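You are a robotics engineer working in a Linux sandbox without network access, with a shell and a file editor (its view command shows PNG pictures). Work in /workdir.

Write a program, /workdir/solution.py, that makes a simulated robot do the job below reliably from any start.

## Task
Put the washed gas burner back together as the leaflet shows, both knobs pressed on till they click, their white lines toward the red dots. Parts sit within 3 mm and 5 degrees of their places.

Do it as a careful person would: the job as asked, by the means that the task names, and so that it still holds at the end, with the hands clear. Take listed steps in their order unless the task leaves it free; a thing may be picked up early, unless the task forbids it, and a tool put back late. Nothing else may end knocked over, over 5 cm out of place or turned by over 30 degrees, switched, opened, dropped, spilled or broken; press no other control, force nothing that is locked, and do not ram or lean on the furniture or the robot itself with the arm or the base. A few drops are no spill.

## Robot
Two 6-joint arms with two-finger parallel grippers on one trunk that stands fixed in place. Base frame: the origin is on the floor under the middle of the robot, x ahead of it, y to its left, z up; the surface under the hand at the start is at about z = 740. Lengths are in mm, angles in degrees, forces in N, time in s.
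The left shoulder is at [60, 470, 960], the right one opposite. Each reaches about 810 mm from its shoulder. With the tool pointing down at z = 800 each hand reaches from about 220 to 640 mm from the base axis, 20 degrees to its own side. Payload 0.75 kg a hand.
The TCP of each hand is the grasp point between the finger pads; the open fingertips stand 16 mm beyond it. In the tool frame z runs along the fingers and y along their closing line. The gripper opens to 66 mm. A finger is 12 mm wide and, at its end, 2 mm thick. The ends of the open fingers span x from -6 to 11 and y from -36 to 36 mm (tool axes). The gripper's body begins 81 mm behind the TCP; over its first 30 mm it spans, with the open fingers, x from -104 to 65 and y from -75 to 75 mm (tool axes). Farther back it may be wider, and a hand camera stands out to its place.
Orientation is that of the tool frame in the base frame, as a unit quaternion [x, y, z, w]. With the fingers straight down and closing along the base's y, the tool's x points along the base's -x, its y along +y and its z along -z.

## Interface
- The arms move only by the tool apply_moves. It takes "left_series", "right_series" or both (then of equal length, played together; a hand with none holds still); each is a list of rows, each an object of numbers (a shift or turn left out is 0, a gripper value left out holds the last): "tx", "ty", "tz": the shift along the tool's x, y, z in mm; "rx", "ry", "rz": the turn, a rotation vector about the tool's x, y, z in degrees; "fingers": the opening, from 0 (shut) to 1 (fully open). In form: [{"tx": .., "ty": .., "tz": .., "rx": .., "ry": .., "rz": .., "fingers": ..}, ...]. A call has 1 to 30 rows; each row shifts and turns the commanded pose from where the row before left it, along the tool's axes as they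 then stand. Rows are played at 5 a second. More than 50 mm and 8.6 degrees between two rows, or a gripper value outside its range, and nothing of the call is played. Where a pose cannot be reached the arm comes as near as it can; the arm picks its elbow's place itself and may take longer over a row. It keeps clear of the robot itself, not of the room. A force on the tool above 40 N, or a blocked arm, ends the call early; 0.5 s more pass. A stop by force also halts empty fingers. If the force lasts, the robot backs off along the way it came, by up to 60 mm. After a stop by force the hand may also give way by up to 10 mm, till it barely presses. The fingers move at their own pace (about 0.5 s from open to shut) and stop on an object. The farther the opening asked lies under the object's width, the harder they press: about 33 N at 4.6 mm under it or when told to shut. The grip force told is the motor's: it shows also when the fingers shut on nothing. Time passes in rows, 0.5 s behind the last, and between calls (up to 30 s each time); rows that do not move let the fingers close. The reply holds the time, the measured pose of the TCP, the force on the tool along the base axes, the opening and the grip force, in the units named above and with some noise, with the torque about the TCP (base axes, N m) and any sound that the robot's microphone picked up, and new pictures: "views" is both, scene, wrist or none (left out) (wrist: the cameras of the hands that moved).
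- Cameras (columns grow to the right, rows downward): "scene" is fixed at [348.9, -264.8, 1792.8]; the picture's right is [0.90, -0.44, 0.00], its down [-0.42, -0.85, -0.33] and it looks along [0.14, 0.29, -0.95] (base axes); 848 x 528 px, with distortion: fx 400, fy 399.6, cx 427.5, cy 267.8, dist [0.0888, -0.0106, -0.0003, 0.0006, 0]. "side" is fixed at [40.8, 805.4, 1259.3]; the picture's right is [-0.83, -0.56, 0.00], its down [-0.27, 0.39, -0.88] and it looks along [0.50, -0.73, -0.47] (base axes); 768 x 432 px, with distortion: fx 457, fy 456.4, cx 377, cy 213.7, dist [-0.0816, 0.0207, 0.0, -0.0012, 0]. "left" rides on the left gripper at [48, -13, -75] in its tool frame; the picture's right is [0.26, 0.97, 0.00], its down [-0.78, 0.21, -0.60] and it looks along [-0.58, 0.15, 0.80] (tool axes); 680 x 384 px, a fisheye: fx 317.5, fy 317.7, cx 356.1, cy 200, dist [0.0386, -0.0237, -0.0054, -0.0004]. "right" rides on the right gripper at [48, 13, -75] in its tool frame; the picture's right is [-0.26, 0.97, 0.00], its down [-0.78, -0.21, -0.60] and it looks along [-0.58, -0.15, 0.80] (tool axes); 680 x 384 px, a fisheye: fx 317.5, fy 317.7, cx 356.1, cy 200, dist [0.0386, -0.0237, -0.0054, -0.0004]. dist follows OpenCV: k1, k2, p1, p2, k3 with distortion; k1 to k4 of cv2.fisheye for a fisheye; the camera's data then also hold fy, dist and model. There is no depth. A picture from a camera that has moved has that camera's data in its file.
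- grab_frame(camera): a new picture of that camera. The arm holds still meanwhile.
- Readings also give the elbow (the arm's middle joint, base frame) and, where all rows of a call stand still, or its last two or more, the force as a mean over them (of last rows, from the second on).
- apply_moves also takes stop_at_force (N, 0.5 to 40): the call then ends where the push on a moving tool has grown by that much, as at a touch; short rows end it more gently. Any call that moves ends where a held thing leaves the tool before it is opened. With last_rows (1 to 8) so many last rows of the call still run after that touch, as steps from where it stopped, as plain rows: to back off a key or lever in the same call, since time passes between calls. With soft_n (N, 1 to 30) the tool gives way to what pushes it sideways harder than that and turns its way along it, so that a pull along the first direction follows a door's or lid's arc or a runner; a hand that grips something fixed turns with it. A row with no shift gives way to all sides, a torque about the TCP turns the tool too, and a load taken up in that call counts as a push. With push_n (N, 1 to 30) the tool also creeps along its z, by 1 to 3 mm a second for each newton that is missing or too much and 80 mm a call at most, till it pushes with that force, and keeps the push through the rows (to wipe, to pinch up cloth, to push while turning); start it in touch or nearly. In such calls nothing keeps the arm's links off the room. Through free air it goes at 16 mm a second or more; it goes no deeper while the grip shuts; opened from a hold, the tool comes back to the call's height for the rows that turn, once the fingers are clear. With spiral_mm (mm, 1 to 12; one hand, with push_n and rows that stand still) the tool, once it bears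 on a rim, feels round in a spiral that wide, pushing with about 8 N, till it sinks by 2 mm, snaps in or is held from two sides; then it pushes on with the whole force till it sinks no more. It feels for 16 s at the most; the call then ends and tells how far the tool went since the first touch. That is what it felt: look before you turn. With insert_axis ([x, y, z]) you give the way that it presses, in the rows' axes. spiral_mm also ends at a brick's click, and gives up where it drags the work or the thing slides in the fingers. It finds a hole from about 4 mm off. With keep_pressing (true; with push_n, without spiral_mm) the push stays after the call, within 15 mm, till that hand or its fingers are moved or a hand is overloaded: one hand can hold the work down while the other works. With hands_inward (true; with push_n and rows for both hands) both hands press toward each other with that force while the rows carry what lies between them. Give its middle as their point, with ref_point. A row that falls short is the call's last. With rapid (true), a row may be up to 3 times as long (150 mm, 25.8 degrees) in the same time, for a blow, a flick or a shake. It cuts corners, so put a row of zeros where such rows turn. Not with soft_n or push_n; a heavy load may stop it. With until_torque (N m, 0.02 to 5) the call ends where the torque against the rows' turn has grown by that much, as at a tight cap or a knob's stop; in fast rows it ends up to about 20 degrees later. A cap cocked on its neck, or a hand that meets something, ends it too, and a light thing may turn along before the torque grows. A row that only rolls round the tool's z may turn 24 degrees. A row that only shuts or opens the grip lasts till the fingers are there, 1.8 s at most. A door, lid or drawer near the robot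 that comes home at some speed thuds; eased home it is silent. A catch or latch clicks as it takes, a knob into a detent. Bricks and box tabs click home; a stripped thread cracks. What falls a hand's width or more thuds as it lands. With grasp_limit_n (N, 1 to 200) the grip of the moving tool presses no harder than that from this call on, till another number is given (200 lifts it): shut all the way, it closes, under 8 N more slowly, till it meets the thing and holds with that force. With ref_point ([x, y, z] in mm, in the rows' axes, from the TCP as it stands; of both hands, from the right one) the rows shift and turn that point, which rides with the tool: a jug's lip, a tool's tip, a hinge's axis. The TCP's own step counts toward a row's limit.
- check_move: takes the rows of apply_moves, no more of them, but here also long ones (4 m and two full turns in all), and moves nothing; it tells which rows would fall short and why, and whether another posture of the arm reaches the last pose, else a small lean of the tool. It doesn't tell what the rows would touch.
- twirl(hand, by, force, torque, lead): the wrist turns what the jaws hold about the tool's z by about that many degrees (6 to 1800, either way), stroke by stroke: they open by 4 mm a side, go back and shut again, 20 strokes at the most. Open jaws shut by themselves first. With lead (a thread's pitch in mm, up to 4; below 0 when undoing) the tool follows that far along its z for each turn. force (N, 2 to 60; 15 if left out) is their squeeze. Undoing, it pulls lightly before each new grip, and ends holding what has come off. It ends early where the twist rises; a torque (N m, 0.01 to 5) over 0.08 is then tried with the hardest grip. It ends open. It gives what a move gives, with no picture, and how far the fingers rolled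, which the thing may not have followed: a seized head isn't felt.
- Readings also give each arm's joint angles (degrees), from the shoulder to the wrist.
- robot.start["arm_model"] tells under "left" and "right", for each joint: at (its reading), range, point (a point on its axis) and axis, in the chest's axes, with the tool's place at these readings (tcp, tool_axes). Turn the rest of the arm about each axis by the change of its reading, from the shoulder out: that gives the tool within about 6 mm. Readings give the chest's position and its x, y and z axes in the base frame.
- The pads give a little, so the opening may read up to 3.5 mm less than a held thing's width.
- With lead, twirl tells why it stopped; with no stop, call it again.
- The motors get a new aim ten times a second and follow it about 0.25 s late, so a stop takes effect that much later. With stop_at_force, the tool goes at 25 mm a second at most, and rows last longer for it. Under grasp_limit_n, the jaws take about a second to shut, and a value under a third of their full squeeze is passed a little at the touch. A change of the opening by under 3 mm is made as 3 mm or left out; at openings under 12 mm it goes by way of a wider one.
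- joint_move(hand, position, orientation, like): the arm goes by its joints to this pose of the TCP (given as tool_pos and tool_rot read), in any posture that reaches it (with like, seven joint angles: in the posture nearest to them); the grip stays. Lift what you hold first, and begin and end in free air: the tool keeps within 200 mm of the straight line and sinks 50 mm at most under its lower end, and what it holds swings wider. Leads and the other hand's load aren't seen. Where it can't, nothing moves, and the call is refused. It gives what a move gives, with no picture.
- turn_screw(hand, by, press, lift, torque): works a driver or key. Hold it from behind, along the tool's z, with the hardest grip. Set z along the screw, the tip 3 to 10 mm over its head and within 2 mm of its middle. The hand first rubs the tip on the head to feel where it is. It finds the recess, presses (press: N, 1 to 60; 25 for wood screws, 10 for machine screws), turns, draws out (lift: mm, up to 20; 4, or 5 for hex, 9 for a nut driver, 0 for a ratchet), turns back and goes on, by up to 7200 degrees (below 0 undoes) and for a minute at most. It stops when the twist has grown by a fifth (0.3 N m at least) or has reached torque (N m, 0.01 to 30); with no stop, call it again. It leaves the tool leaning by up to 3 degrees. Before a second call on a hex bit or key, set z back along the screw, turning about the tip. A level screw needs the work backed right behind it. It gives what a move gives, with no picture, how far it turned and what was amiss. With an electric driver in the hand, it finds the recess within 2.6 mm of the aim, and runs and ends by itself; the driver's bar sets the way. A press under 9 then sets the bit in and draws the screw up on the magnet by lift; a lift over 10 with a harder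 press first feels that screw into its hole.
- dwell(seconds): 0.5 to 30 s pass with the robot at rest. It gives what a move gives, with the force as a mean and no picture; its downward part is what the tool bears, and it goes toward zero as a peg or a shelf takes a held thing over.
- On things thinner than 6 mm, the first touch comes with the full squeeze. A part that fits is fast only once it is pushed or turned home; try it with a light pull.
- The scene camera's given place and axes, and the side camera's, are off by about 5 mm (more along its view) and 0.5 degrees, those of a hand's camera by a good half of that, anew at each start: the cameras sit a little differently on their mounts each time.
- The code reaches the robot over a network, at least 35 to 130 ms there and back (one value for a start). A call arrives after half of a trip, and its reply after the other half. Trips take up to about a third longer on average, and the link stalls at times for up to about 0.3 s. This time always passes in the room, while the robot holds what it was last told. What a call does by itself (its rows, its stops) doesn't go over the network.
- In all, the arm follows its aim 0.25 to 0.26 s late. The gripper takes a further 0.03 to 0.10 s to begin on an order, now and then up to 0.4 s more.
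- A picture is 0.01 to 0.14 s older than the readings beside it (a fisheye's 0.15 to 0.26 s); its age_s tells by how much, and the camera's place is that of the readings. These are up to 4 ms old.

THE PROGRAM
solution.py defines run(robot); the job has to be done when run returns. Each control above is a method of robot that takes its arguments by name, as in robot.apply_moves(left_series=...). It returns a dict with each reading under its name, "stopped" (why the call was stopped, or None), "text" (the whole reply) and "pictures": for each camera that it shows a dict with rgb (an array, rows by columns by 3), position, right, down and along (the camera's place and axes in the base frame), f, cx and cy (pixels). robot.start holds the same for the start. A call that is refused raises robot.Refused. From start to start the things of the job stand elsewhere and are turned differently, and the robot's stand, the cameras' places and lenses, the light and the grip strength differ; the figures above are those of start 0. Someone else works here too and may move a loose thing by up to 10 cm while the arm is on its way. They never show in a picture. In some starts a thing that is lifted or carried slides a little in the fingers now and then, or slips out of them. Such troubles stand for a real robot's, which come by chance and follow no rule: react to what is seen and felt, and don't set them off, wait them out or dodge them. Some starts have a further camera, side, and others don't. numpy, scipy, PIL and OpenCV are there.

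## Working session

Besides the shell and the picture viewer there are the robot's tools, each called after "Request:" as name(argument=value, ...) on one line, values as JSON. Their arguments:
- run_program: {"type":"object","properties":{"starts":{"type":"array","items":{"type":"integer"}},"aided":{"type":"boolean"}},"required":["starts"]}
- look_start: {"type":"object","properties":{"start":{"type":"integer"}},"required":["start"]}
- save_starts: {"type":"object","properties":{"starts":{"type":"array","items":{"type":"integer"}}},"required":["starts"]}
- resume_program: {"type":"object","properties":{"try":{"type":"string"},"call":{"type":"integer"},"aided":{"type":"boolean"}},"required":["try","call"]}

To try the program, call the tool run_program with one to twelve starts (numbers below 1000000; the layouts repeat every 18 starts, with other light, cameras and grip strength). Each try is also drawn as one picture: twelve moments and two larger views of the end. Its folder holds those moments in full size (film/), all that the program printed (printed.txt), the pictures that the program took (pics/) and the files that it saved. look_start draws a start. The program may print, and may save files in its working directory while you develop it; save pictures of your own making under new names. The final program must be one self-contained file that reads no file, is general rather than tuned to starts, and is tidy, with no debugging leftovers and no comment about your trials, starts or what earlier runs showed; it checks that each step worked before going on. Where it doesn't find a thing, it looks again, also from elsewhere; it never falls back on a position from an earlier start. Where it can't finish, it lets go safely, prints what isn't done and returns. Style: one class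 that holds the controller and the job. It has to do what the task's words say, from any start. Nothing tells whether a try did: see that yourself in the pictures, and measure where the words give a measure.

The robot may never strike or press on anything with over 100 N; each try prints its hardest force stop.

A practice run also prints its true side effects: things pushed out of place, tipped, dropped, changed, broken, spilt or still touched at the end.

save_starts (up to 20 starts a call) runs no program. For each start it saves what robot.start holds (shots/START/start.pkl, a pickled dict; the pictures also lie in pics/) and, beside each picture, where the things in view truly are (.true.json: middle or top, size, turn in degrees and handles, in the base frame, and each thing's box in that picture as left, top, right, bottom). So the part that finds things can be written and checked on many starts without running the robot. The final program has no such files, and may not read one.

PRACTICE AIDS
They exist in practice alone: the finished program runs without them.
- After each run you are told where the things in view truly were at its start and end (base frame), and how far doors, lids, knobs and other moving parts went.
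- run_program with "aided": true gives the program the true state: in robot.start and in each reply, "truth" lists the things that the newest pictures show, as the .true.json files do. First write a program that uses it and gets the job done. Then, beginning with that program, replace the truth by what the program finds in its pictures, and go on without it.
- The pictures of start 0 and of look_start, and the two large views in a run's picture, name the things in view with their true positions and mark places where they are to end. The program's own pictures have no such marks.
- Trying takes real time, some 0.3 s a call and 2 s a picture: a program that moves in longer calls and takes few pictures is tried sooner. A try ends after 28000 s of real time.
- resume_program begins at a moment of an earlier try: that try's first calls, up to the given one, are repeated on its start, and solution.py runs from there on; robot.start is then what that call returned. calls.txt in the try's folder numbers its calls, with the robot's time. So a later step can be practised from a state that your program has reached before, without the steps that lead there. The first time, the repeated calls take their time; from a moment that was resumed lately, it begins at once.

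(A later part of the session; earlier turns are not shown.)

```bash
cd /workdir; sed -n 1,380p src/d_job.py
```

```text
# -------------------------------------------------------------------------------------------- job

ROW = ('tx', 'ty', 'tz', 'rx', 'ry', 'rz')
FULL_OPENING = 66.0
HOVER = 14             # the gap under a part at the last look before it goes in
REGRASP = 4.0          # what one more grasp costs in a plan
MEETING = shift(380, 0, 1070)   # where a part goes from hand to hand
STANDOFF = 80          # how far from their grasps the hands start and end that
SIDES = {'left': 1, 'right': -1}
PARKED = {'left': shift(290, 620, 1010) @ pointing(30, 0),
          'right': shift(290, -620, 1010) @ pointing(-30, 0)}

# What is calibrated: for each arm six joint offsets and the twist of its camera, then the base.
ARM_SIGMAS = [1, 1, 1, 3, 3, 3, 2.5, 2.5, 4, 0.35, 0.35, 0.35]
BASE_SIGMAS = [25, 25, 0.7, 5]
VIEW_SIGMAS = [0.3, 0.3, 0.3, 0.08, 0.08, 0.08]   # what is left unexplained in each picture

BODY_POINTS = cloud(BASE_BODY + GAS_INLET, 10)
BASE_POINTS = np.vstack([cloud(BASE, 5), BODY_POINTS[BODY_POINTS[:, 2] > -45]])
RIM_POINTS, HOLDER_POINTS = cloud(TRAY_RIM), cloud(HOLDER)
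LEAFLET_POINTS, STAND_POINTS = cloud(LEAFLET, 20), cloud(ROBOT_STAND, 20)


STEPS = [(BOWL, np.eye(4)), *((TUBE, at) for at in NOZZLES), (HEAD, shift(0, 0, 12)),
         (RING, shift(0, 0, 47.3)), (CROWN, shift(0, 0, 47.3)), (CAP, shift(0, 0, 66)),
         *((PRONG, at) for at in SOCKETS), *((KNOB, at) for at in SPINDLES)]


class Setback(Exception):
    """A step did not work out."""


class BurnerJob:
    """Calibrates both arms on the burner's base, then fits the parts one by one."""

    def __init__(self, robot):
        self.robot = robot
        self.arms = [self._new_arm(name, first) for name, first in (('left', 0), ('right', 12))]
        self.state = np.zeros(28)
        self.cov = np.diag(np.array(2 * ARM_SIGMAS + BASE_SIGMAS, float) ** 2)
        self.prior, self.views = None, []
        self.scene_fix = {}
        self.trays, self.holders, self.leaflet = [], [], None
        self.parts, self.pass_tables = [], {}

    def _new_arm(self, name, first):
        start = self.robot.start
        arm = Record(name=name, joint_slots=np.s_[first:first + 6],
                     camera_slots=np.s_[first + 6:first + 12], middle=np.zeros(6), held=None,
                     adrift=False)
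        self._read(arm, start)
        arm.command = arm.joints
        arm.mount = between(forward(name, arm.joints), camera_pose(start['pictures'][name]))
        return arm

    # ---------------------------------------------------------------------------------- the robot

    @staticmethod
    def _read(arm, reply):
        """Takes over the joint angles, sharpened by the finer reading of the tool's place."""
        arm.angles = list(reply[arm.name + '_joint angles'])
        joints = np.delete(arm.angles, 2) * JOINT_SIGNS[arm.name]
        rates = jacobian(arm.name, joints)
        miss = reply[arm.name + '_tool_pos'] - forward(arm.name, joints)[:3, 3]
        arm.joints = joints + rates.T @ np.linalg.solve(rates @ rates.T + 6 * np.eye(3), miss)
        arm.opening = reply[arm.name + '_opening']

    def _tool(self, arm, joints=None):
        joints = arm.joints if joints is None else joints
        return forward(arm.name, joints + self.state[arm.joint_slots])

    def _joints(self, arm, tool):
        return backward(arm.name, tool) - self.state[arm.joint_slots]

    def _mount(self, arm):
        return arm.mount @ twist(self.state[arm.camera_slots])

    def _play(self, arm, commands, opening=None, rest=1, **options):
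        """Sends the arm through these joint commands. Returns the last reply."""
        chain = [arm.command]
        for command in commands:
            step = untwist(between(*forward(arm.name, np.array([chain[-1], command]))))
            pieces = int(max(np.linalg.norm(step[:3]) / 46, np.linalg.norm(step[3:]) / 8)) + 1
            chain += list(np.linspace(chain[-1], command, pieces + 1)[1:])
        chain = np.array(chain + [chain[-1]] * rest)
        poses = forward(arm.name, chain)
        rows = [dict(zip(ROW, step)) for step in untwist(between(poses[:-1], poses[1:])).tolist()]
        if opening is not None:
            rows[0]['fingers'] = float(np.clip(opening / FULL_OPENING, 0, 1))
        for first in range(0, len(rows), 30):
            reply = self.robot.apply_moves(**{arm.name + '_series': rows[first:first + 30]}, **options)
            self._read(arm, reply)
            if reply['stopped'] or 'out of reach' in reply['text']:
                arm.command = arm.joints
                raise Setback(f'the {arm.name} arm was stopped ({reply["stopped"] or "out of reach"})')
        arm.command = chain[-1]
        return reply

    def _follow(self, arm, path, opening=None, free=True):
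        """Moves along a path of joint angles, with each command led ahead by the joint's friction."""
        path = np.vstack([arm.joints, path])
        steps = untwist(between(*(forward(arm.name, ends) for ends in (path[:-1], path[1:]))))
        length = np.r_[0, np.cumsum(np.maximum(np.linalg.norm(steps[:, :3], axis=1) / 36,
                                               np.linalg.norm(steps[:, 3:], axis=1) / 7) + 1e-9)]
        eased = 1 - np.cos(np.linspace(0, np.pi, int(1.57 * length[-1] + 0.8) + 2))
        path = np.array([np.interp(eased / 2 * length[-1], length, q) for q in path.T]).T
        lag, way, commands = arm.command - arm.joints, np.zeros(6), []
        last = path[0]
        for k in range(1, len(path)):
            ahead = path[min(k + 2, len(path) - 1)] - path[k - 1]
            turning = (np.abs(ahead) > 0.025) & (np.sign(ahead) != way)
            last = np.where(turning, path[k - 1], last)
            way = np.where(turning, np.sign(ahead), way)
            lag = np.where(turning, arm.middle + way * JOINT_PLAY, lag)
            commands += [path[0] + lag, path[1] + lag] if k == 1 else [path[k] + lag]
        self._play(arm, commands, opening)
        say('   move', arm.name, len(commands), 'miss', (self._tool(arm) - self._tool(arm, path[-1]))[:3, 3], 'dq', arm.joints - path[-1], 'mid', arm.middle)  #D
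        if arm.adrift:
            self._command(arm, arm.command)
        elif free:
            lag = arm.command - arm.joints
            stuck = np.clip(arm.middle, lag - JOINT_PLAY, lag + JOINT_PLAY)
            arm.middle = np.where((arm.joints - last) * way > 0.08, lag - way * JOINT_PLAY, stuck)

    def _command(self, arm, joints):
        """Sets the command outright, which makes it known exactly again."""
        goal = forward(arm.name, joints)
        spin = Rotation.from_matrix(goal[:3, :3]).as_quat()
        try:
            reply = self.robot.joint_move(hand=arm.name, position=goal[:3, 3].tolist(),
                                          orientation=spin.tolist(), like=arm.angles)
        except self.robot.Refused:
            return
        self._read(arm, reply)
        arm.command, arm.adrift = arm.joints if reply['stopped'] else joints, False

    def _straight(self, arm, start, goal):
        """Joint angles along the straight way between two tool poses."""
        step = untwist(between(start, goal))
        return self._joints(arm, start @ twist(np.linspace(0, 1, 9)[1:, None] * step))

    def _move(self, arm, goal, opening=None, free=True):
        self._follow(arm, self._straight(arm, self._tool(arm), goal), opening, free)

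    def _settle(self, arm, goal, point, within):
        """Brings a point that rides with the tool to its goal, sideways within so many mm."""
        for _ in range(6):
            miss = (apply(goal, point[None]) - apply(self._tool(arm), point[None]))[0]
            if abs(miss[2]) > 1.2 + within or np.hypot(*miss[:2]) > 3:
                self._move(arm, goal)
            elif np.hypot(*miss[:2]) > within:
                rates = jacobian(arm.name, arm.joints + self.state[arm.joint_slots], point)
                share = np.array([0.4, 0, 0, 0.4, 1, 0])
                step = share * (np.linalg.pinv(rates[:2] * share) @ miss[:2])
                self._follow(arm, arm.joints + np.clip(step, -1, 1))
            else:
                break
        say('settled', _, miss)  #D
        return (apply(goal, point[None]) - apply(self._tool(arm), point[None]))[0]

    def _descend(self, arm, target, entry, press):
        """Lowers the held part onto its target till the command is so many mm past where it bears.

        Returns whether it was heard to snap in.
        """
        point, stalled = arm.held.grip[:3, 3], 0
        for _ in range(40):
            tool = self._tool(arm)
            left = apply(tool, point[None])[0] - target
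            step = self._joints(arm, shift(0, 0, -3) @ tool) - arm.joints
            if left[2] > entry - 4:
                rates = jacobian(arm.name, arm.joints + self.state[arm.joint_slots], point)
                share = np.array([0.6, 0, 0, 0.5, 1, 0])
                step -= 0.8 * share * (np.linalg.pinv(rates[:2] * share) @ np.clip(left[:2], -2, 2))
            reply = self._play(arm, [arm.command + step], rest=0)
            height = apply(self._tool(arm), point[None])[0, 2] - target[2]
            stalled = max(stalled + 3 - 1.5 * (left[2] - height), 0)
            force = reply[arm.name + '_contact_force'][2]
            say('   down', apply(self._tool(arm), point[None])[0] - target, 'stalled', float(stalled), reply[arm.name + '_contact_force'])  #D
            if 'snap' in reply['text']:
                return True
            if height < -12 or force > 31 or stalled > press + (0 if force > 4 else 7):
                break
        return False

    def _feel(self, arm):
        """Lets the held part feel round for its hole and pushes it in. Returns whether it snapped."""
        down = -self._tool(arm)[2, :3]
        reply = self.robot.apply_moves(**{arm.name + '_series': [dict(tx=0)] * 3}, push_n=10,
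                                       spiral_mm=3, insert_axis=down.tolist())
        self._read(arm, reply)
        arm.command = arm.joints
        if not reply['stopped']:
            arm.adrift = True
            arm.command = self._joints(arm, shift(0, 0, -7) @ self._tool(arm)) + arm.middle
        return 'snap' in reply['text']

    def _raised(self, arm, tool, height):
        """The tool pose lifted to a height, and drawn in as far as its reach then asks."""
        lifted = shift(0, 0, max(height - tool[2, 3], 0)) @ tool
        wrist = lifted[:3, 3] - HAND_LENGTH * lifted[:3, 2] - SHOULDERS[arm.name]
        excess = np.hypot(*wrist[:2]) - np.sqrt(max(597 ** 2 - wrist[2] ** 2, 0))
        return shift(*-unit(wrist[:2]) * max(excess, 0), 0) @ lifted

    def _travel(self, arm, goal, opening=None):
        """Goes up, across and down to a tool pose, high enough to clear everything."""
        start, points = self._tool(arm), self._obstacles(arm.held)
        load = arm.held and (arm.held.grip, arm.held.kind.low, arm.held.kind.high)
        wide = max(arm.opening, opening or 0)
        best = None
        for lift in (0, 25, 50, 80, 120, 170):
            height = max(start[2, 3], goal[2, 3]) + lift
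            up, over = self._raised(arm, start, height), self._raised(arm, goal, height)
            across = np.linspace(self._joints(arm, up), self._joints(arm, over), 24)
            tools = self._tool(arm, across)
            gap = min(clearance(tools, points, 0, wide, load).min(), self._headroom(tools, wide).min())
            if best is None or gap > best[0] + 3:
                best = gap, [self._straight(arm, start, up), across, self._straight(arm, over, goal)]
            if gap > 25:
                break
        path = np.clip(np.vstack(best[1]), LOWEST_JOINTS - 4, HIGHEST_JOINTS + 2)
        self._follow(arm, path, opening)

    def _park(self, arm):
        """Takes the arm out of the way."""
        goal = PARKED[arm.name]
        if np.linalg.norm((forward(arm.name, arm.joints) - goal)[:3, 3]) > 40:
            arm.adrift = arm.adrift or not arm.held
            self._travel(arm, self._tool(arm, backward(arm.name, goal)), None if arm.held else FULL_OPENING)

    def _take_turn(self, arm):
        for other in self.arms:
            if other is not arm:
                self._park(other)

    # ---------------------------------------------------------------------------------- the room

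    @property
    def base(self):
        return shift(self.state[24:27]) @ turn('z', self.state[27])

    def _floor(self, points):
        """The height of what lies under each point: the plate, a tray or the table."""
        heights = np.full(points.shape[:-1], TABLE)
        for pose, mesh, top in [(tray, TRAY[0], TRAY_FLOOR) for tray in self.trays] + [
                (self.base, BASE_BODY[0], PLATE)]:
            own = apply(np.linalg.inv(pose), points)[..., :2]
            inside = (own > mesh.points.min(0)[:2]) & (own < mesh.points.max(0)[:2])
            heights[inside.all(-1)] = top
        return heights + self.state[26] - PLATE

    def _grounded(self, pose):
        return shift(0, 0, self._floor(pose[None, :3, 3])[0] - pose[2, 3]) @ pose

    def _headroom(self, tools, opening):
        """How far the hand stays above the floor; the fingertips may come 8 mm closer."""
        corners = apply(tools, hand_corners(opening))
        heights = corners[..., 2] - self._floor(corners)
        heights[:, -4:] += 8 * (heights[:, -4:] > 0.8)
        return heights.min(1)

    def _obstacles(self, leave_out=None):
        clouds = [STAND_POINTS, apply(self.base, BASE_POINTS)]
        clouds += [apply(tray, RIM_POINTS) for tray in self.trays]
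        clouds += [apply(holder, HOLDER_POINTS) for holder in self.holders]
        clouds += [apply(part.pose, part.kind.points) for part in self.parts
                   if part is not leave_out and part.pose is not None]
        if self.leaflet is not None:
            clouds.append(apply(self.leaflet, LEAFLET_POINTS))
        return np.vstack(clouds)

    def _screens(self, leave_out=None):
        """The shapes that may hide a part, or the base if no part is named."""
        screens = [(part.kind.shape[:1], part.pose) for part in self.parts
                   if part is not leave_out and part.pose is not None]
        if leave_out is not None:
            screens += [(BASE_BODY + BASE[:5], self.base), *((HOLDER, at) for at in self.holders)]
        return screens

    # ----------------------------------------------------------------------------------- looking

    def _look(self, arm):
        shot = self.robot.grab_frame(camera=arm.name)['pictures'][arm.name]
        picture = develop(shot, self._tool(arm) @ self._mount(arm))
        mask_fingers(picture, self._mount(arm), arm.opening)
        picture.arm, picture.joints = arm, arm.joints
        if arm.held:
            arm.held.pose = self._tool(arm) @ arm.held.grip
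        return picture

    def _overview(self, camera='scene'):
        shot = self.robot.grab_frame(camera=camera)['pictures'][camera]
        return develop(shot, self.scene_fix.get(camera, np.eye(4)) @ camera_pose(shot))

    def _viewpoints(self, arm, target, distance, margin=22, aim=0):
        """Tool poses from which the hand's camera faces a point, and how awkward each is."""
        turns = np.array([pointing(yaw, lean) for yaw in range(0, 360, 20)
                          for lean in (-35, -20, -5, 10, 25, 40)])
        sights = (turns @ self._mount(arm) @ turn('x', aim))[:, :3]
        tools = shift(target - distance * sights[..., 2] - sights[..., 3]) @ turns
        costs = strain(self._joints(arm, tools))
        tools, costs = tools[costs < np.inf], costs[costs < np.inf]
        if len(tools):
            gaps = np.minimum(clearance(tools, self._obstacles(), 0, FULL_OPENING),
                              self._headroom(tools, FULL_OPENING))
            tools, costs = tools[gaps > margin], costs[gaps > margin]
        return tools, costs

    def _base_views(self, arm, joints, state):
        """The base's pose in a camera's axes, and how it changes with the calibrated values."""
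        states = state + 1e-3 * np.vstack([np.zeros(28), np.eye(28)])
        cameras = (forward(arm.name, joints + states[:, arm.joint_slots]) @ arm.mount
                   @ twist(states[:, arm.camera_slots]))
        views = between(cameras, shift(states[:, 24:27]) @ turn('z', states[:, 27]))
        return views[0], untwist(between(views[0], views[1:])).T / 1e-3

    def _measure_base(self, picture, search=0):
        """Measures the base in a hand's picture and refines the calibration with it.

        Returns the base's pose as this picture shows it, or None where it does not show it.
        """
        view, rates = self._base_views(picture.arm, picture.joints, self.state)
        noise = spread(VIEW_SIGMAS, np.linalg.inv(view))
        cov, start, screens = rates @ self.cov @ rates.T + noise, None, self._screens()
        if search:
            stances = [shift(0, 0, self.state[26]) @ turn('z', self.state[27] + angle)
                       for angle in range(-9, 10, 3)]
            places = scan(picture, BASE, stances, self.state[24:26], (search, search), 4, 1)
            if not places:
                return None
            start = match_marks(picture, BASE, self.base, cov, places[0][1], screens)
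        result = fit(picture, BASE, self.base, cov, start, screens, (3, 2, 1.5))
        say('base', picture.arm.name, result.quality, result.count, untwist(between(self.base, result.pose)))  #D
        if result.quality < 0.5 or result.count < (120 if search else 25):
            return None
        soften = np.linalg.inv(np.eye(6) + result.info @ noise)
        seen = between(picture.pose, result.pose)
        self.views.append((picture.arm, picture.joints, seen, soften @ result.info, soften @ result.pull))
        self._adjust()
        picture.pose = self._tool(picture.arm, picture.joints) @ self._mount(picture.arm)
        return picture.pose @ seen

    def _adjust(self):
        """Solves for the calibration that best explains all views of the base."""
        first, weight = self.prior
        for _ in range(3):
            info, pull = weight.copy(), weight @ (first - self.state)
            for arm, joints, seen, view_info, view_pull in self.views:
                view, rates = self._base_views(arm, joints, self.state)
                info += rates.T @ view_info @ rates
                pull += rates.T @ (view_info @ untwist(between(view, seen)) + view_pull)
            step = np.linalg.solve(info, pull)
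            self.state = self.state + step
            if np.abs(step).max() < 0.3:
                break
        self.cov = np.linalg.inv(info)

    def _calibrate(self, arm):
        """Looks at the base from well-spread orientations of the hand."""
        self._take_turn(arm)
        used, good = [], 0
        for attempt in range(12):
            target = apply(self.base, np.array([(-55., 0, 0)]))[0]
            distance = (200, 250)[attempt % 2] if good else 270
            tools, costs = self._viewpoints(arm, target, distance, 25 if good > 1 else 45)
            apart = [np.linalg.norm(untwist(between(earlier, tools))[:, 3:], axis=1) for earlier in used]
            if used:
                costs = costs - np.minimum(np.min(apart, 0), 90) / 15
            used.append(tools[costs.argmin()])
            self._travel(arm, used[-1], FULL_OPENING)
            picture = self._look(arm)
            good += self._measure_base(picture, 70 if good < 4 else 0) is not None
            if good == 7:
                return
        raise Setback(f'the {arm.name} camera does not find the base')

    def _measure(self, part, picture):
        """Refines a resting part's pose with a picture. Returns how well the picture shows it."""
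        cov = part.cov + spread([1.5, 1.5, 0.5, 0.2, 0.2, 1])
        result = hunt(picture, part.kind.shape, part.pose, cov, self._screens(part))
```

```bash
cd /workdir; sed -n 380,730p src/d_job.py; cat src/e_run.py
```

```text
        result = hunt(picture, part.kind.shape, part.pose, cov, self._screens(part))
        say('measure', part.kind.name, result.quality, result.count, result.pose[:3, 3], heading(result.pose), (result.pose - part.pose)[:3, 3])  #D
        if result.quality > 0.45 and result.count > 20:
            part.pose, part.cov = result.pose, result.cov
            return result.quality
        return 0

    # ----------------------------------------------------------------------------------- finding

    def _find_base(self):
        picture = self._overview()
        stances = [shift(0, 0, PLATE) @ turn('z', angle) for angle in range(-20, 21, 5)]
        merit, pose = scan(picture, BASE, stances, (500, 0), (220, 280), 4, 1)[0]
        pose = fit(picture, BASE, pose, spread([5, 5, 0.01, 0.01, 0.01, 4]), reaches=(3, 2, 1.5)).pose
        self.state[24:] = *pose[:3, 3], heading(pose)
        self.prior = self.state.copy(), np.linalg.inv(self.cov)
        self._find_fixtures(picture)
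        return picture

    def _find_fixtures(self, picture):
        x, y = self.state[24:26]
        stances = [shift(0, 0, TABLE) @ turn('z', angle) for angle in range(-15, 16, 3)]
        self.trays = []
        for side in (1, -1):
            merit, pose = scan(picture, TRAY, stances, (x - 20, y + side * 310), (130, 120), 5, 1)[0]
            self.trays.append(fit(picture, TRAY, pose, spread([8, 8, 0.1, 0.1, 0.1, 2])).pose)
        stances = [shift(0, 0, TABLE + 2) @ turn('z', angle) for angle in range(-24, 25, 3)]
        merit, pose = scan(picture, LEAFLET, stances, (x + 230, y), (80, 200), 8, 1)[0]
        self.leaflet = pose if merit > 0.4 else shift(x + 190, y, TABLE)

    def _sightings(self, kind, picture, centre, extent, count):
        stances = [shift(0, 0, TRAY_FLOOR) @ turn('z', angle) for angle in kind.turns]
        places = scan(picture, kind.marks, stances, centre, extent, 3, count)
        result = []
        for merit, pose in places:
            floor = self._floor(pose[None, :3, 3])[0]
            if floor < PLATE - 10:
                result.append((merit, pose))
        return result

    def _survey(self, picture):
        for kind, count, tray in ((BOWL, 1, 0), (HEAD, 1, 0), (TUBE, 2, 0), (KNOB, 2, 0), (RING, 1, 1),
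                                  (PRONG, 4, 1), (CROWN, 1, 1), (CAP, 1, 1)):
            tray = self.trays[tray]
            places = self._sightings(kind, picture, tray[:2, 3] + (50, 0), (230, 200), count + 3)
            inlet = apply(self.base, np.array([(122., -70, -40)]))[0]
            places = [(m, p) for m, p in places if np.linalg.norm((p[:3, 3] - inlet)[:2]) > 45]
            for merit, pose in places[:count]:
                self.parts.append(Record(kind=kind, pose=pose, cov=None, seat=None, merit=merit, home=None))
                if kind is PRONG:
                    self.holders.append(pose)

    def _locate(self, part):
        """Looks at a part from above with the nearer hand and measures where it stands."""
        kind = part.kind
        target = apply(part.pose, (kind.low + kind.high)[None] / 2)[0]
        arm = min(self.arms, key=lambda arm: np.linalg.norm(target - SHOULDERS[arm.name]))
        self._take_turn(arm)
        size = (kind.high - kind.low).max()
        tools, costs = self._viewpoints(arm, target, 150 + 0.7 * size, aim=18)
        sights = (between(part.pose, tools) @ self._mount(arm) @ turn('x', 18))[:, :3, 2]
        wanted = (0.45, 0.55, 0.7) if kind is PRONG else (0, 0, 1)
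        costs = costs + 4 * np.linalg.norm(np.abs(sights) - wanted, axis=1)
        costs += np.abs(self._joints(arm, tools) - arm.joints)[:, 5] / 150
        self._travel(arm, tools[costs.argmin()], FULL_OPENING)
        picture = self._look(arm)
        for merit, pose in self._sightings(kind, picture, part.pose[:2, 3], (20, 20), 1):
            lean = 1 if kind is PRONG else 0.3
            part.pose, part.cov = self._grounded(pose), spread([5, 5, 0.7, lean, lean, 8])
            if kind is PRONG:
                part.pose = part.pose @ shift(0, 0, 0.4) @ turn('y', -2.3)
            if self._measure(part, picture):
                return
        raise Setback(f'the {kind.name} is not where it was seen')

    # ---------------------------------------------------------------------------------- planning

    def _handling(self, part, grasps, pose, lift):
        """For each arm, the cost of each grasp of a part at a pose from which it is lifted."""
        kind, points = part.kind, self._obstacles(part)
        points = points[np.linalg.norm(points - pose[:3, 3], axis=1) < 280]
        points = points[kind.skin.query(apply(np.linalg.inv(pose), points), distance_upper_bound=6)[0] > 5]
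        tools = pose @ grasps
        backs = shift([[(0, 0, -hold.approach)] for hold in kind.holds])
        stages = np.array([tools, tools @ backs, shift(0, 0, lift) @ tools])
        costs = np.array([strain(self._joints(arm, stages)).max(0) for arm in self.arms])
        costs += (tilt(tools @ turn('x', 180)) / 50) ** 2
        for row, hold in enumerate(kind.holds):
            which = costs[:, row].min(0) < np.inf
            if which.any():
                gaps = np.min([clearance(stage[row, which], points, hold.width, hold.opening)
                               for stage in stages]
                              + [self._headroom(tools[row, which], hold.opening) + 3], 0)
                costs[:, row, which] += np.where(
                    gaps > 0.5, 4 * ramp(gaps, 16, 2.5) ** 2 + 20 * ramp(gaps, 2.5, 0.5), np.inf)
        return costs

    def _standoff(self, arm, tools):
        return shift(0, SIDES[arm.name] * 60, 0) @ tools @ shift(0, 0, -STANDOFF)

    def _pass_table(self, kind):
        """For each left and right grasp, the cost of holding a part with both, and its pose then."""
        if kind.name not in self.pass_tables:
            grasps = kind.grasps.reshape(-1, 4, 4)
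            poses = np.tile(MEETING, (1500, 1, 1))
            poses[:, :3, :3] = Rotation.random(len(poses), random_state=0).as_matrix()
            poses = poses @ shift(-(kind.low + kind.high) / 2)
            left, right = (np.array([self._meeting_strain(arm, poses @ grasp) for grasp in grasps])
                           for arm in self.arms)
            best = np.array([(row + right).argmin(1) for row in left])
            costs = np.take_along_axis(left, best, 1) + np.take_along_axis(right, best.T, 1).T
            gaps = np.zeros(costs.shape)
            for k, grasp in enumerate(grasps):
                hold = kind.holds[k // len(kind.spins)]
                hand = apply(grasp, hand_points(hold.width + 6))
                others = np.flatnonzero((costs[k] < np.inf) | (costs[:, k] < np.inf))
                rows = others // len(kind.spins)
                for width, opening in {(other.width, other.opening) for other in kind.holds}:
                    some = others[[kind.holds[row].width == width for row in rows]]
                    if len(some):
                        gaps[k, some] = np.min([
                            clearance(grasps[some] @ shift(0, 0, -back), hand, width, opening)
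                            for back in (0, 40)], 0)
            gaps = np.minimum(gaps, gaps.T)
            costs += np.where(gaps > 6, 4 * ramp(gaps, 25, 6) ** 2, np.inf)
            self.pass_tables[kind.name] = costs + REGRASP, poses, best
        return self.pass_tables[kind.name]

    def _meeting_strain(self, arm, tools):
        """How awkward it is to hold a part for the other hand; each has to keep to its side."""
        costs = np.full(len(tools), np.inf, np.float32)
        fair = (tools[:, 1, 2] * SIDES[arm.name] < -0.35) & (tools[:, 2, 2] < 0.2)
        stages = np.array([tools[fair], self._standoff(arm, tools[fair])])
        costs[fair] = strain(self._joints(arm, stages)).max(0) / 2
        return costs

    def _plan(self, part, seat):
        """The next move on the cheapest way to the seat: to pick, to pass or to put the part."""
        kind, grasps = part.kind, part.kind.grasps.copy()
        holder = next((k for k, arm in enumerate(self.arms) if arm.held is part), None)
        if holder is not None:
            row, column = divmod(part.grasp, len(kind.spins))
            grasps[row] = kind.spins @ np.linalg.inv(part.grip @ kind.spins[column])
        stations = [(seat, kind.entry)]
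        tables = [self._handling(part, grasps, seat, kind.entry + HOVER)]
        if holder is None:
            picking = self._handling(part, grasps, part.pose, 35).reshape(2, -1)
        tolls = np.repeat([hold.toll for hold in kind.holds], len(kind.spins))
        for effort in range(3):
            if effort == 1 and kind is not PRONG:
                turns = range(0, 360, 45) if kind.keyed else (0,)
                stations += [(part.home @ turn('z', angle), 0) for angle in turns]
                tables += [self._handling(part, grasps, pose, HOVER) for pose, _ in stations[1:]]
            putting = np.array(tables)
            if not kind.keyed:
                putting[...] = putting.min(3, keepdims=True)
            putting = putting.reshape(len(tables), 2, -1)
            passing = self._pass_table(kind)[0] if effort == 2 else np.full((1, 1), np.inf)
            onward = putting[0] + tolls
            for _ in range(3):
                resting = [(table.reshape(2, -1) + onward).min() + REGRASP for table in tables[1:]]
                passes = np.array([passing + onward[1], passing.T + onward[0]])
                options = np.array([putting[0] + tolls, *map(np.add, putting[1:], resting),
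                                    np.broadcast_to(passes.min(2), onward.shape)])
                onward = options.min(0)
            cost = (picking + onward).min() if holder is None else onward[holder, part.grasp]
            if cost < (9 if effort == 0 or kind is PRONG else np.inf):
                break
        if cost == np.inf:
            raise Setback(f'no grasp takes the {kind.name} to its place')
        if holder is None:
            hand, grasp = np.unravel_index((picking + onward).argmin(), onward.shape)
            return Record(act=self._pick, arm=self.arms[hand], grasp=grasp, cost=cost)
        choice = options[:, holder, part.grasp].argmin()
        if choice == len(stations):
            grasp = passes[holder, part.grasp].argmin()
            _, poses, best = self._pass_table(kind)
            pose = poses[best[(part.grasp, grasp) if holder == 0 else (grasp, part.grasp)]]
            return Record(act=self._pass, arm=self.arms[holder], grasp=grasp, pose=pose, cost=cost)
        pose, entry = stations[choice]
        if not kind.keyed:
            pose = pose @ kind.spins[tables[choice][holder, row].argmin()] @ kind.spins[column].T
        return Record(act=self._put, arm=self.arms[holder], pose=pose, entry=entry, final=choice == 0, cost=cost)

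    # ---------------------------------------------------------------------------------- handling

    def _close_on(self, arm, part, grasp):
        """Brings the open fingers from before a part to one of its grasps and shuts them."""
        kind = part.kind
        hold, goal = kind.holds[grasp // len(kind.spins)], part.pose @ kind.grasps.reshape(-1, 4, 4)[grasp]
        for back, within in ((hold.approach - 10, 1.8), (0, 1.0)):
            self._move(arm, goal @ shift(0, 0, -back))
            miss = self._settle(arm, goal @ shift(0, 0, -back), PAD[:3, 3], within)
        if np.linalg.norm(miss) > 4:
            raise Setback(f'the fingers do not get round the {kind.name}')
        self._play(arm, [], 0, rest=3)
        say('closed', arm.opening, hold.width)  #D
        if not hold.width - 5 < arm.opening < hold.width + 2.5:
            self._play(arm, [], hold.opening, rest=2)
            raise Setback(f'the fingers did not close on the {kind.name}')
        slip = untwist(between(self._tool(arm), goal)) * (1, 0, 1, 0, 1, 0)
        part.grip = twist(slip) @ between(goal, part.pose)
        part.grasp, part.hold, arm.held = grasp, hold, part

    def _pick(self, part, move):
        arm, kind = move.arm, part.kind
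        row, column = divmod(move.grasp, len(kind.spins))
        hold, before = kind.holds[row], part.pose
        self._take_turn(arm)
        self._travel(arm, part.pose @ kind.grasps[row, column] @ shift(0, 0, -hold.approach), hold.opening)
        if not self._measure(part, self._look(arm)):
            raise Setback(f'the {kind.name} is not where it was seen')
        if not kind.keyed:
            part.pose = part.pose @ turn('z', -heading(between(before, part.pose)))
        self._close_on(arm, part, move.grasp)
        self._move(arm, shift(0, 0, 35) @ self._tool(arm))
        self._measure_held(arm, self._look(arm))

    def _pass(self, part, move):
        giver, kind = move.arm, part.kind
        taker = next(arm for arm in self.arms if arm is not giver)
        self._travel(giver, move.pose @ np.linalg.inv(part.grip))
        self._measure_held(giver, self._look(giver))
        row, column = divmod(move.grasp, len(kind.spins))
        goal, hold = part.pose @ kind.grasps[row, column], part.hold
        self._travel(taker, self._standoff(taker, goal), kind.holds[row].opening)
        self._move(taker, goal @ shift(0, 0, -STANDOFF))
        part.pose = self._tool(giver) @ part.grip
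        self._close_on(taker, part, move.grasp)
        giver.held = None
        self._play(giver, [], hold.opening, rest=2)
        released = self._tool(giver)
        self._move(giver, released @ shift(0, 0, -STANDOFF))
        self._move(giver, self._standoff(giver, released))
        self._park(giver)
        self._measure_held(taker, self._look(taker))

    def _measure_held(self, arm, picture):
        part = arm.held
        sway = 6 if part.kind in (BOWL, RING) else 1.5
        cov = spread([2.5, 0.8, 2.5, sway, 6, sway], np.linalg.inv(part.grip) @ PAD)
        result = hunt(picture, part.kind.shape, part.pose, cov, self._screens(part))
        say('held', result.quality, result.count, untwist(between(part.pose, result.pose)))  #D
        if arm.opening < part.hold.width - 6:
            arm.held = None
            raise Setback(f'the {part.kind.name} is no longer in the hand')
        if result.quality > 0.5 and result.count > 20:
            part.pose, part.grip = result.pose, between(self._tool(arm), result.pose)

    def _put(self, part, move):
        arm, kind = move.arm, part.kind
        seat, base = between(self.base, move.pose), self.base

        def tool(height):
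            return shift(0, 0, height) @ base @ seat @ np.linalg.inv(part.grip)

        def height():
            return (self._tool(arm) @ part.grip - base @ seat)[2, 3]

        self._travel(arm, tool(move.entry + HOVER))
        for attempt in range(6):
            picture = self._look(arm)
            self._measure_held(arm, picture)
            seen = self._measure_base(picture) if move.final else None
            base = base if seen is None else seen
            target = (base @ seat)[:3, 3]
            self._move(arm, tool(move.entry + 9))
            snapped = self._descend(arm, target, move.entry, 8)
            for _ in range(3):
                before = height()
                if before < (7 if kind is KNOB else 2.5) or snapped or not move.final:
                    break
                snapped = self._feel(arm)
                say('felt', untwist(between(base @ seat, self._tool(arm) @ part.grip)))  #D
                if height() > min(before - 1, move.entry - 3):
                    break
            if kind is KNOB and move.final and not snapped and height() < 7:
                snapped = self._descend(arm, target, 99, 30)
            say('inserted', untwist(between(base @ seat, self._tool(arm) @ part.grip)), snapped)  #D
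            if not move.final or (snapped if kind is KNOB else height() < 2.5):
                self._let_go(arm)
                part.seat = seat if move.final else None
                say('result', untwist(between(base @ seat, part.pose)))  #D
                return
            self._move(arm, tool(move.entry + HOVER))
        raise Setback(f'the {kind.name} does not go in')

    def _let_go(self, arm):
        part = arm.held
        self._play(arm, [arm.joints + arm.middle])
        part.pose, arm.held = self._tool(arm) @ part.grip, None
        self._play(arm, [], part.hold.opening, rest=2)
        self._move(arm, self._tool(arm) @ shift(0, 0, -part.hold.approach))
        part.cov = spread([1.5, 1.5, 2, 2, 2, 2])
        return self._measure(part, self._look(arm))

    def _choose(self, kind, seat):
        """The loose part of a kind that is the easiest to bring to a seat."""
        def cost(part):
            try:
                return self._plan(part, self.base @ seat).cost
            except Setback:
                return np.inf

        loose = [part for part in self.parts if part.kind is kind and part.seat is None]
        return min(loose, key=cost) if len(loose) > 1 else loose[0]

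    def _fit_part(self, kind, seat):
        part = self._choose(kind, seat)
        self._locate(part)
        while part.seat is None:
            move = self._plan(part, self.base @ seat)
            say('MOVE', kind.name, move.act.__name__, move.arm.name, move.cost, *([move.grasp, tilt(kind.grasps.reshape(-1, 4, 4)[move.grasp] @ turn('x', 180))] if hasattr(move, 'grasp') else []))  #D
            move.act(part, move)

    def prepare(self):
        self.state[24:] = 500, 0, PLATE, 0
        for arm in self.arms:
            self._park(arm)
        picture = self._find_base()
        self._survey(picture)
        seen = self.base
        for arm in self.arms[::-1]:
            self._calibrate(arm)
        say('state', self.state)  #D
        fix = self.scene_fix['scene'] = self.base @ np.linalg.inv(seen)
        self.trays = [fix @ pose for pose in self.trays]
        self.holders = [fix @ pose for pose in self.holders]
        self.leaflet = fix @ self.leaflet
        for part in self.parts:
            part.pose = part.home = self._grounded(fix @ part.pose)

    def run(self):
        self.prepare()
        checkpoint(self, 'prepared')  #D
        self.assemble()

    def assemble(self, first=0):
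        for number, (kind, seat) in list(enumerate(STEPS))[first:]:
            self._fit_part(kind, seat)
            checkpoint(self, number)  #D
        for arm in self.arms:
            self._park(arm)
def run(robot):
    BurnerJob(robot).run()
```

```bash
cd /workdir; cat dev/build.py dev/tail.py dev/replay.py dev/resume.py dev/n dev/x dev/trace.py dev/moved.py dev/t_plan.py dev/common.py
```

```text
import sys,glob,re
mode=sys.argv[1] if len(sys.argv)>1 else 'dev'
parts=[open(f).read().strip('\n') for f in sorted(glob.glob('/workdir/src/[a-e]_*.py'))]
s='\n\n\n'.join(parts)+'\n'
if mode=='final':
    s=''.join(l for l in s.splitlines(True) if not l.rstrip().endswith('#D'))
else:
    s+='\n\n'+open('/workdir/dev/tail.py').read()
    for a in sys.argv[2:]:
        s+='\n'+(open(a).read() if a.endswith('.py') else a)+'\n'
open('/workdir/solution.py','w').write(s)
compile(s,'solution.py','exec'); print(mode,len(s.splitlines()),'lines')
import pickle, time, traceback, os
np.set_printoptions(precision=2, suppress=True, linewidth=200)
NOTES = []
class Proxy:
    def __init__(s, robot):
        s._r = robot; s.start = robot.start; s.Refused = robot.Refused; s.log = []; s.n = 0; s.clock = 0
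        s._keep('start', None, robot.start)
    def _keep(s, name, kw, r):
        r = dict(r)
        r['pictures'] = {c: {k: (cv2.imencode('.png', v)[1] if k == 'rgb' else v) for k, v in p.items()} for c, p in (r.get('pictures') or {}).items()}
        s.log.append((name, kw, r)); s.clock = r.get('clock', s.clock)
    def __getattr__(s, name):
        def call(**kw):
            s.n += 1
            try:
                r = getattr(s._r, name)(**kw)
            except s.Refused as e:
                s.log.append((name, kw, {'refused': str(e)})); say('REFUSED', name, e); raise
            s._keep(name, kw, r)
            ex = [l for l in r['text'].split('\n') if l and not l.split(':')[0].startswith(('left_', 'right_', 'chest', 'clock', 'truth', 'taken', 'left joints', 'right joints'))]
            if ex: say('   !!', ex)
            return r
        return call
PROXY = None
def say(*a):
    NOTES.append('%4d %5.0f ' % (PROXY.n, PROXY.clock) + ' '.join(('%.2f' % x if isinstance(x, float) else str(x)) for x in a))
def checkpoint(job, name):
    d = {k: v for k, v in vars(job).items() if k != 'robot'}
    CHECK[name] = (PROXY.n, freeze(d)); say('checkpoint', name)
CHECK = {}
KINDS = dict(BOWL=BOWL, TUBE=TUBE, HEAD=HEAD, RING=RING, CROWN=CROWN, CAP=CAP, PRONG=PRONG, KNOB=KNOB)
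def freeze(d):
    import io
    class P(pickle.Pickler):
        def persistent_id(s, o):
            for n, k in KINDS.items():
                if o is k: return n
    f = io.BytesIO(); P(f).dump(d); return f.getvalue()
def thaw(b):
    import io
    class U(pickle.Unpickler):
        def persistent_load(s, n): return KINDS[n]
    return U(io.BytesIO(b)).load()
plain_run = run
main = plain_run
def run(robot):
    global PROXY
    PROXY = Proxy(robot)
    try:
        main(PROXY)
    except Exception:
        say(traceback.format_exc()); print(traceback.format_exc()[-700:])
    finally:
        pickle.dump(PROXY.log, open('log.pkl', 'wb')); pickle.dump(CHECK, open('check.pkl', 'wb'))
        open('notes.txt', 'w').write('\n'.join(NOTES) + '\n')
from lib import *
import lib
def rlog(name):
    L=runlog(name)
    return L
def thawpics(r):
    r=dict(r); r['pictures']={c:{k:(cv2.imdecode(v,cv2.IMREAD_UNCHANGED) if k=='rgb' and v.ndim<3 else v) for k,v in p.items()} for c,p in (r.get('pictures') or {}).items()}
    return r
class Done(Exception): pass
class Mock:
    class Refused(Exception): pass
    def __init__(s,L,n=0,stop=None):
        s.L=L; s.n=n; s.start=thawpics(L[0][2]); s.stop=stop or len(L)-1; s.sent=[]
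    def __getattr__(s,name):
        def call(**kw):
            if s.n>=s.stop: raise Done('end of log')
            s.n+=1; n,k,r=s.L[s.n]
            if n!=name: raise Done(f'diverged at {s.n}: {name} vs {n}')
            if 'refused' in r: raise s.Refused(r['refused'])
            return thawpics(r)
        return call
KINDS = dict(BOWL=BOWL, TUBE=TUBE, HEAD=HEAD, RING=RING, CROWN=CROWN, CAP=CAP, PRONG=PRONG, KNOB=KNOB)
def thaw(b):
    import io
    class U(pickle.Unpickler):
        def persistent_load(s, n): return KINDS[n]
    return U(io.BytesIO(b)).load()
def rundir(name): return sorted(glob.glob(f'/workdir/runs/{name}*'))[-1]
def job(name,check=None,stop=None,verbose=True):
    L=runlog(name); M=Mock(L,stop=stop)
    lib.say=(lambda *a: print(M.n,*[('%.2f'%x if isinstance(x,float) else x) for x in a])) if verbose else (lambda *a:None)
    lib.checkpoint=lambda *a:None
    if check is None: return BurnerJob(M),M
    n,b=pickle.load(open(rundir(name)+'/check.pkl','rb'))[check]
    J=BurnerJob.__new__(BurnerJob); J.__dict__.update(thaw(b)); J.robot=M; M.n=n
    return J,M
def commands(L):
    """True commanded joints after each call, from the rows."""
    cmd={h:None for h in SHOULDERS}; out=[]
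    rd=lambda r,h: np.array(r[h+'_joint angles'])[[0,1,3,4,5,6]]*JOINT_SIGNS[h]
    for h in cmd: cmd[h]=forward(h,rd(L[0][2],h))
    for i,(n,k,r) in enumerate(L):
        if 'refused' in r: continue
        if n=='joint_move':
            T=shift(k['position']); T[:3,:3]=Rotation.from_quat(k['orientation']).as_matrix(); cmd[k['hand']]=T
            out.append((i,k['hand'],backward(k['hand'],T)[None],rd(r,k['hand']),r))
        if n=='apply_moves':
            for h in cmd:
                if h+'_series' in k:
                    Q=[backward(h,cmd[h])]
                    for row in k[h+'_series']:
                        cmd[h]=cmd[h]@twist([row.get(a,0) for a in ROW]); Q.append(backward(h,cmd[h]))
                    out.append((i,h,np.array(Q),rd(r,h),r))
    return out
FITS=[]
_fit=lib.fit
def spy(M):
    def f(picture,shape,expected,cov,start=None,others=(),reaches=(5,3,2,1.5),**k):
        r=_fit(picture,shape,expected,cov,start,others,reaches,**k); FITS.append((M.n,picture,shape,expected,r)); return r
    lib.fit=f
def sheet(calls,z=1,crop=None,cols=2,name='f',gamma=0.7,expected=True):
    ims=[]
    for n in calls:
        F=[f for f in FITS if f[0]==n]
        if not F: continue
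        im=show(F[0][1],[f[4] for f in F],z,gamma)
        if expected:
            for f in F: overlay(im,f[1],f[2],f[3],z,(255,255,0))
        if crop: im=im[crop[1]*z:crop[3]*z,crop[0]*z:crop[2]*z].copy()
        cv2.putText(im,str(n),(4,14),0,0.5,(255,255,255),1); ims.append(im)
    save(name,tile(ims,cols))
def resumed(name,stop=None,verbose=True):
    """Job as it stood at the start of a resumed try."""
    import re,base64,zlib
    src=open(rundir(name)+'/solution.py').read(); L=runlog(name)
    m=re.search(r"b64decode\(b'([^']*)'",src)
    if not m:
        J,M=job(name,stop=stop,verbose=verbose); spy(M); return J,M
    n=int(re.search(r'robot.n = (\d+)',src).group(1)); L=[L[0]]*n+L
    M=Mock(L,n,stop)
    lib.say=(lambda *a: print(M.n,*[('%.2f'%x if isinstance(x,float) else x) for x in a])) if verbose else (lambda *a:None)
    lib.checkpoint=lambda *a:None
    J=BurnerJob.__new__(BurnerJob); J.__dict__.update(thaw(zlib.decompress(base64.b64decode(m.group(1))))); J.robot=M; spy(M)
    return J,M
def play(f,*a):
    try: f(*a)
    except (Done,Setback) as e: print('ended:',repr(e))
def replay_body(run,stop=None):
    import re
    J,M=resumed(run,stop)
    src=open(rundir(run)+'/solution.py').read()
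    body=src[src.index('job.robot = robot; robot.n'):].split('\n',1)[1]
    import textwrap
    g=dict(vars(lib)); g.update(job=J,robot=M,say=lib.say,checkpoint=lambda *a:None)
    play(exec,textwrap.dedent(body),g)
    return J,M
def fromcheck(run,check,stop,verbose=False):
    J,M=job(run,check,stop=stop,verbose=verbose); spy(M)
    play(J.assemble,check+1 if isinstance(check,int) else 0)
    return J,M
import sys,pickle,glob,base64,zlib,subprocess
run,name=sys.argv[1],sys.argv[2]
d=sorted(glob.glob(f'/workdir/runs/{run}*'))[-1]
C=pickle.load(open(d+'/check.pkl','rb')); key=int(name) if name.isdigit() else name
n,b=C[key]
body=sys.argv[3] if len(sys.argv)>3 else f'job.assemble({key+1 if name.isdigit() else 0})'
if body.endswith('.py'): body=open(body).read().replace('\n','\n    ')
code=f'''
def main(robot):
    import base64, zlib
    job = BurnerJob.__new__(BurnerJob)
    job.__dict__.update(thaw(zlib.decompress(base64.b64decode({base64.b64encode(zlib.compress(b))!r}))))
    job.robot = robot; robot.n = {n}
    {body}
'''
open('/tmp/res.py','w').write(code)
subprocess.run(['python','/workdir/dev/build.py','dev','/tmp/res.py'])
print('resume try',d.split('/')[-1],'call',n)
#!/bin/bash
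d=$(ls -d /workdir/runs/${1}* | tail -1); grep -v '^ *File\|^    [a-z~^]\| move ' $d/notes.txt | sed 's/  */ /g' | cut -c1-170
#!/bin/bash
cd /workdir/dev; { echo "from replay import *"; cat; } > /workdir/dev/_x.py; python _x.py "$@"
from replay import *
run,a,b=sys.argv[1],int(sys.argv[2]),int(sys.argv[3]); name=sys.argv[4] if len(sys.argv)>4 else None
L=runlog(run)
for i in range(a,min(b+1,len(L))):
    n,k,r=L[i]
    if 'refused' in r: print(i,n,'REFUSED',r['refused']); continue
    h=next((h for h in ('left','right') if h+'_series' in k or k.get('hand')==h or k.get('camera')==h),'right')
    rr=reading(L,i); q=np.array(rr[h+'_joint angles'])[[0,1,3,4,5,6]]*JOINT_SIGNS[h]
    th=[t for t in r.get('truth',[]) if name and name in t['name']]
    t=min(th,key=lambda t:np.linalg.norm(np.array(t['centre'])-rr[h+'_tool_pos'])) if th else None
    print(i,n[:5],h[0],len(k.get(h+'_series',[])),np.array(rr[h+'_tool_pos']),q,np.array(rr[h+'_contact_force']),rr[h+'_opening'],'' if t is None else '%s y%d t%d f%d'%([int(c) for c in t['centre']],t['yaw'],t['tilt'],t['foot_top_z'][0]))
from lib import *
import sys
run=sys.argv[1]
L=runlog(run)
last={}
for i,(n,k,r) in enumerate(L):
    for t in r.get('truth') or []:
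        if i==0 and len(sys.argv)>2: print(t)
        c=np.array(t['centre']); same=last.setdefault(t['name'],[])
        d=[np.linalg.norm(c-o) for o,_ in same]
        cur=[u for u in r['truth'] if u['name']==t['name']]
        if not d or min(d)>1.9:
            if d: print(i,n,t['name'],c,t['yaw'],t['size'],'from',same[int(np.argmin(d))])
            same.append((c,i))
from lib import *
import sys
class R: pass
def world(i):
    r=R(); r.start=load(i); J=BurnerJob(r); B,TH=true_things(truth(i)); J.state[24:]=*B[:3,3],heading(B)
    s=r.start['pictures']['scene']; J._find_fixtures(develop(s,camera_pose(s)))
    tr=[t for t in truth(i) if 'tray' in t['name']]
    if len(tr)==2: J.trays=[shift(*t['centre'][:2],740)@turn('z',t['yaw']+90) for t in tr]
    J.parts=[Record(kind=k,pose=T,home=T,seat=None) for k,T in TH]; J.holders=[T for k,T in TH if k is PRONG]
    return J
def gname(k,g):
    h=k.holds[g//len(k.spins)]; c=(h.tool@PAD)[:3,3]
    return '%d'%round(float(tilt(h.tool@turn('x',180))))+(('e' if h.width>10 else 'f')+'%d'%round(c[2])+('^' if h.tool[2,0]>0.05 else '') if k is PRONG else '')
def simulate(J,part,seat):
    k=part.kind; txt=''
    for n in range(9):
        try: m=J._plan(part,J.base@seat)
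        except Setback as e:
            txt+='FAIL'; part.pose=J.base@seat; break
        if n==0: txt+='(%.1f)'%m.cost
        act=m.act.__name__
        if act=='_put':
            m.arm.held=None; part.pose=m.pose
            if m.final: break
            txt+='_'
        else:
            arm=m.arm if act=='_pick' else [a for a in J.arms if a is not m.arm][0]
            for a in J.arms: a.held=None
            arm.held=part; part.grasp=m.grasp; part.grip=np.linalg.inv(k.grasps.reshape(-1,4,4)[m.grasp])
            txt+=('>' if act=='_pass' else '')+arm.name[0].upper()+gname(k,m.grasp)
    for a in J.arms: a.held=None
    part.seat=seat
    return txt
if __name__=='__main__':
  tables={}
  for i in map(int,sys.argv[1:]) if len(sys.argv)>1 else range(18):
    J=world(i); J.pass_tables=tables; out=[]; t=time.time()
    for k,seat in STEPS:
        if not [p for p in J.parts if p.kind is k and p.seat is None]: continue
        out.append(k.name.split()[-1][:2]+simulate(J,J._choose(k,seat),seat))
    print(i,'%.0fs'%(time.time()-t),' '.join(out),flush=True)
import pickle, json, numpy as np, cv2
from PIL import Image
def load(i): return pickle.load(open(f'/workdir/shots/{i}/start.pkl','rb'))
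def truth(i,cam='scene'): return json.load(open(f'/workdir/shots/{i}/pics/000_{cam}.true.json'))['things']
def save(name,img): Image.fromarray(np.ascontiguousarray(img).astype(np.uint8)).save(f'/workdir/v/{name}.png')
def tile(ims,cols):
    h=max(i.shape[0] for i in ims); w=max(i.shape[1] for i in ims)
    rows=(len(ims)+cols-1)//cols
    out=np.zeros((rows*h,cols*w,3),np.uint8)
    for k,i in enumerate(ims):
        if i.ndim==2: i=np.dstack([i]*3)
        out[k//cols*h:k//cols*h+i.shape[0],k%cols*w:k%cols*w+i.shape[1]]=i
    return out
def runlog(name):
    import glob
    d=sorted(glob.glob(f'/workdir/runs/{name}*'))[-1]
    return pickle.load(open(d+'/log.pkl','rb'))
def pics(L):
    out=[]
    for i,(n,k,r) in enumerate(L):
        for c,p in (r.get('pictures') or {}).items(): out.append((i,c,p))
    return out
def camT(p):
    R=np.array([p['right'],p['down'],p['along']],float).T
    u,_,v=np.linalg.svd(R); T=np.eye(4); T[:3,:3]=u@v; T[:3,3]=p['position']; return T
def proj_c(p,X):
    X=np.asarray(X,float); d=p['dist']
    x,y,z=X[...,0],X[...,1],X[...,2]
    if p['model']=='fisheye':
        r=np.hypot(x,y)+1e-9; t=np.arctan2(r,z); t2=t*t
        s=t*(1+t2*(d[0]+t2*(d[1]+t2*(d[2]+t2*d[3]))))/r
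        u,v=x*s,y*s
    else:
        x=x/z;y=y/z;r2=x*x+y*y; k=1+r2*(d[0]+r2*(d[1]+r2*d[4]))
        u=x*k+2*d[2]*x*y+d[3]*(r2+2*x*x); v=y*k+d[2]*(r2+2*y*y)+2*d[3]*x*y
    return np.stack([p['cx']+p['f']*u,p['cy']+p['fy']*v],-1)
def proj(p,X,T=None):
    if T is None: T=camT(p)
    return proj_c(p,(np.asarray(X,float)-T[:3,3])@T[:3,:3])
def rays_c(p,uv):
    uv=np.asarray(uv,float); d=p['dist']
    a=np.stack([(uv[...,0]-p['cx'])/p['f'],(uv[...,1]-p['cy'])/p['fy']],-1)
    rd=np.linalg.norm(a,axis=-1)+1e-9; t=rd.copy()
    for _ in range(20):
        t2=t*t; t=rd/(1+t2*(d[0]+t2*(d[1]+t2*(d[2]+t2*d[3]))))
    return np.concatenate([a*(np.sin(t)/rd)[...,None],np.cos(t)[...,None]],-1)
def rect(p,O,ex,ey,nx,ny,T=None):
    g=np.asarray(O,float)+np.arange(nx)[None,:,None]*np.asarray(ex,float)+np.arange(ny)[:,None,None]*np.asarray(ey,float)
    uv=proj(p,g,T).astype(np.float32)
    return cv2.remap(p['rgb'],uv[...,0],uv[...,1],cv2.INTER_CUBIC)
```

```bash
cd /workdir; cat dev/lib.py; ls runs; ls shots; ls runs/015_start9 | head -30; df -h /workdir /tmp | tail -2
```

```text
import sys,pickle,glob,time,json,os
import numpy as np,cv2
from PIL import Image
np.set_printoptions(precision=2,suppress=True,linewidth=190)
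say=lambda *a: None
exec(''.join(open(f).read() for f in sorted(glob.glob('/workdir/src/[a-d]_*.py'))))
from common import load,truth,save,tile,runlog,pics
def reading(L,i):
    while 'left_tool_pos' not in L[i][2]: i-=1
    return L[i][2]
def toolpose(r,h):
    T=shift(r[h+'_tool_pos']); T[:3,:3]=Rotation.from_quat(r[h+'_tool_rot']).as_matrix(); return T
def show(pic,fits=(),z=1,gamma=0.7,mask=True):
    im=(255*np.clip(pic.rgb/255.,0,1)**gamma).astype(np.uint8)
    if mask: im[cv2.Canny(pic.free*255,50,100)>0]=(0,128,255)
    im=cv2.resize(im,None,fx=z,fy=z,interpolation=cv2.INTER_CUBIC)
    for f in fits:
        if f.count:
            for u,g in zip(f.uv,f.good):
                x,y=np.round((u+0.5)*z-0.5).astype(int); cv2.circle(im,(int(x),int(y)),0 if z<3 else 1,(0,255,0) if g else (255,0,255),-1)
    return im
def overlay(im,pic,shape,pose,z=1,col=(0,255,0)):
    S=outline(pic,shape,pose,2); uv=project(pic,apply(between(pic.pose,pose),S.points))
    for u in uv:
        x,y=np.round((u+0.5)*z-0.5).astype(int); cv2.circle(im,(int(x),int(y)),0,col,-1)
NAMES={'drip bowl':BOWL,'mixer tube':TUBE,'burner head':HEAD,'flame ring':RING,'burner crown':CROWN,'burner cap':CAP,'pan prong':PRONG,'gas knob':KNOB}
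def true_things(TH):
    out=[];B=None
    for t in TH:
        n=t['name']
        if n=='boiling ring': B=shift(*t['centre'][:2],PLATE)@turn('z',t['yaw']+90)@shift(19,0,0)
        elif n in NAMES:
            k=NAMES[n]; T=shift(*t['centre'][:2],t['foot_top_z'][0])@turn('z',t['yaw']+(90 if k is KNOB else 0))
            if k is PRONG: T=shift(*t['centre'][:2],744)@turn('z',t['yaw'])@shift(23,0,0)
            out.append((k,T))
    return B,out
002_start0
003_start13
003_start3
004_start7
005_start0
006_start0
007_start0
008_start0
009_start0
010_start0
011_start0
012_start0
013_start0
014_start0
015_start0
015_start12
015_start2
015_start5
015_start7
015_start9
016_start0
0
1
10
11
12
13
14
15
16
17
2
3
4
5
6
7
8
9
calls.txt
check.pkl
film
film.png
log.pkl
notes.txt
pics
printed.txt
solution.py
/dev/vda        252G  2.2G   79G   3% /
/dev/vda        252G  2.2G   79G   3% /
```

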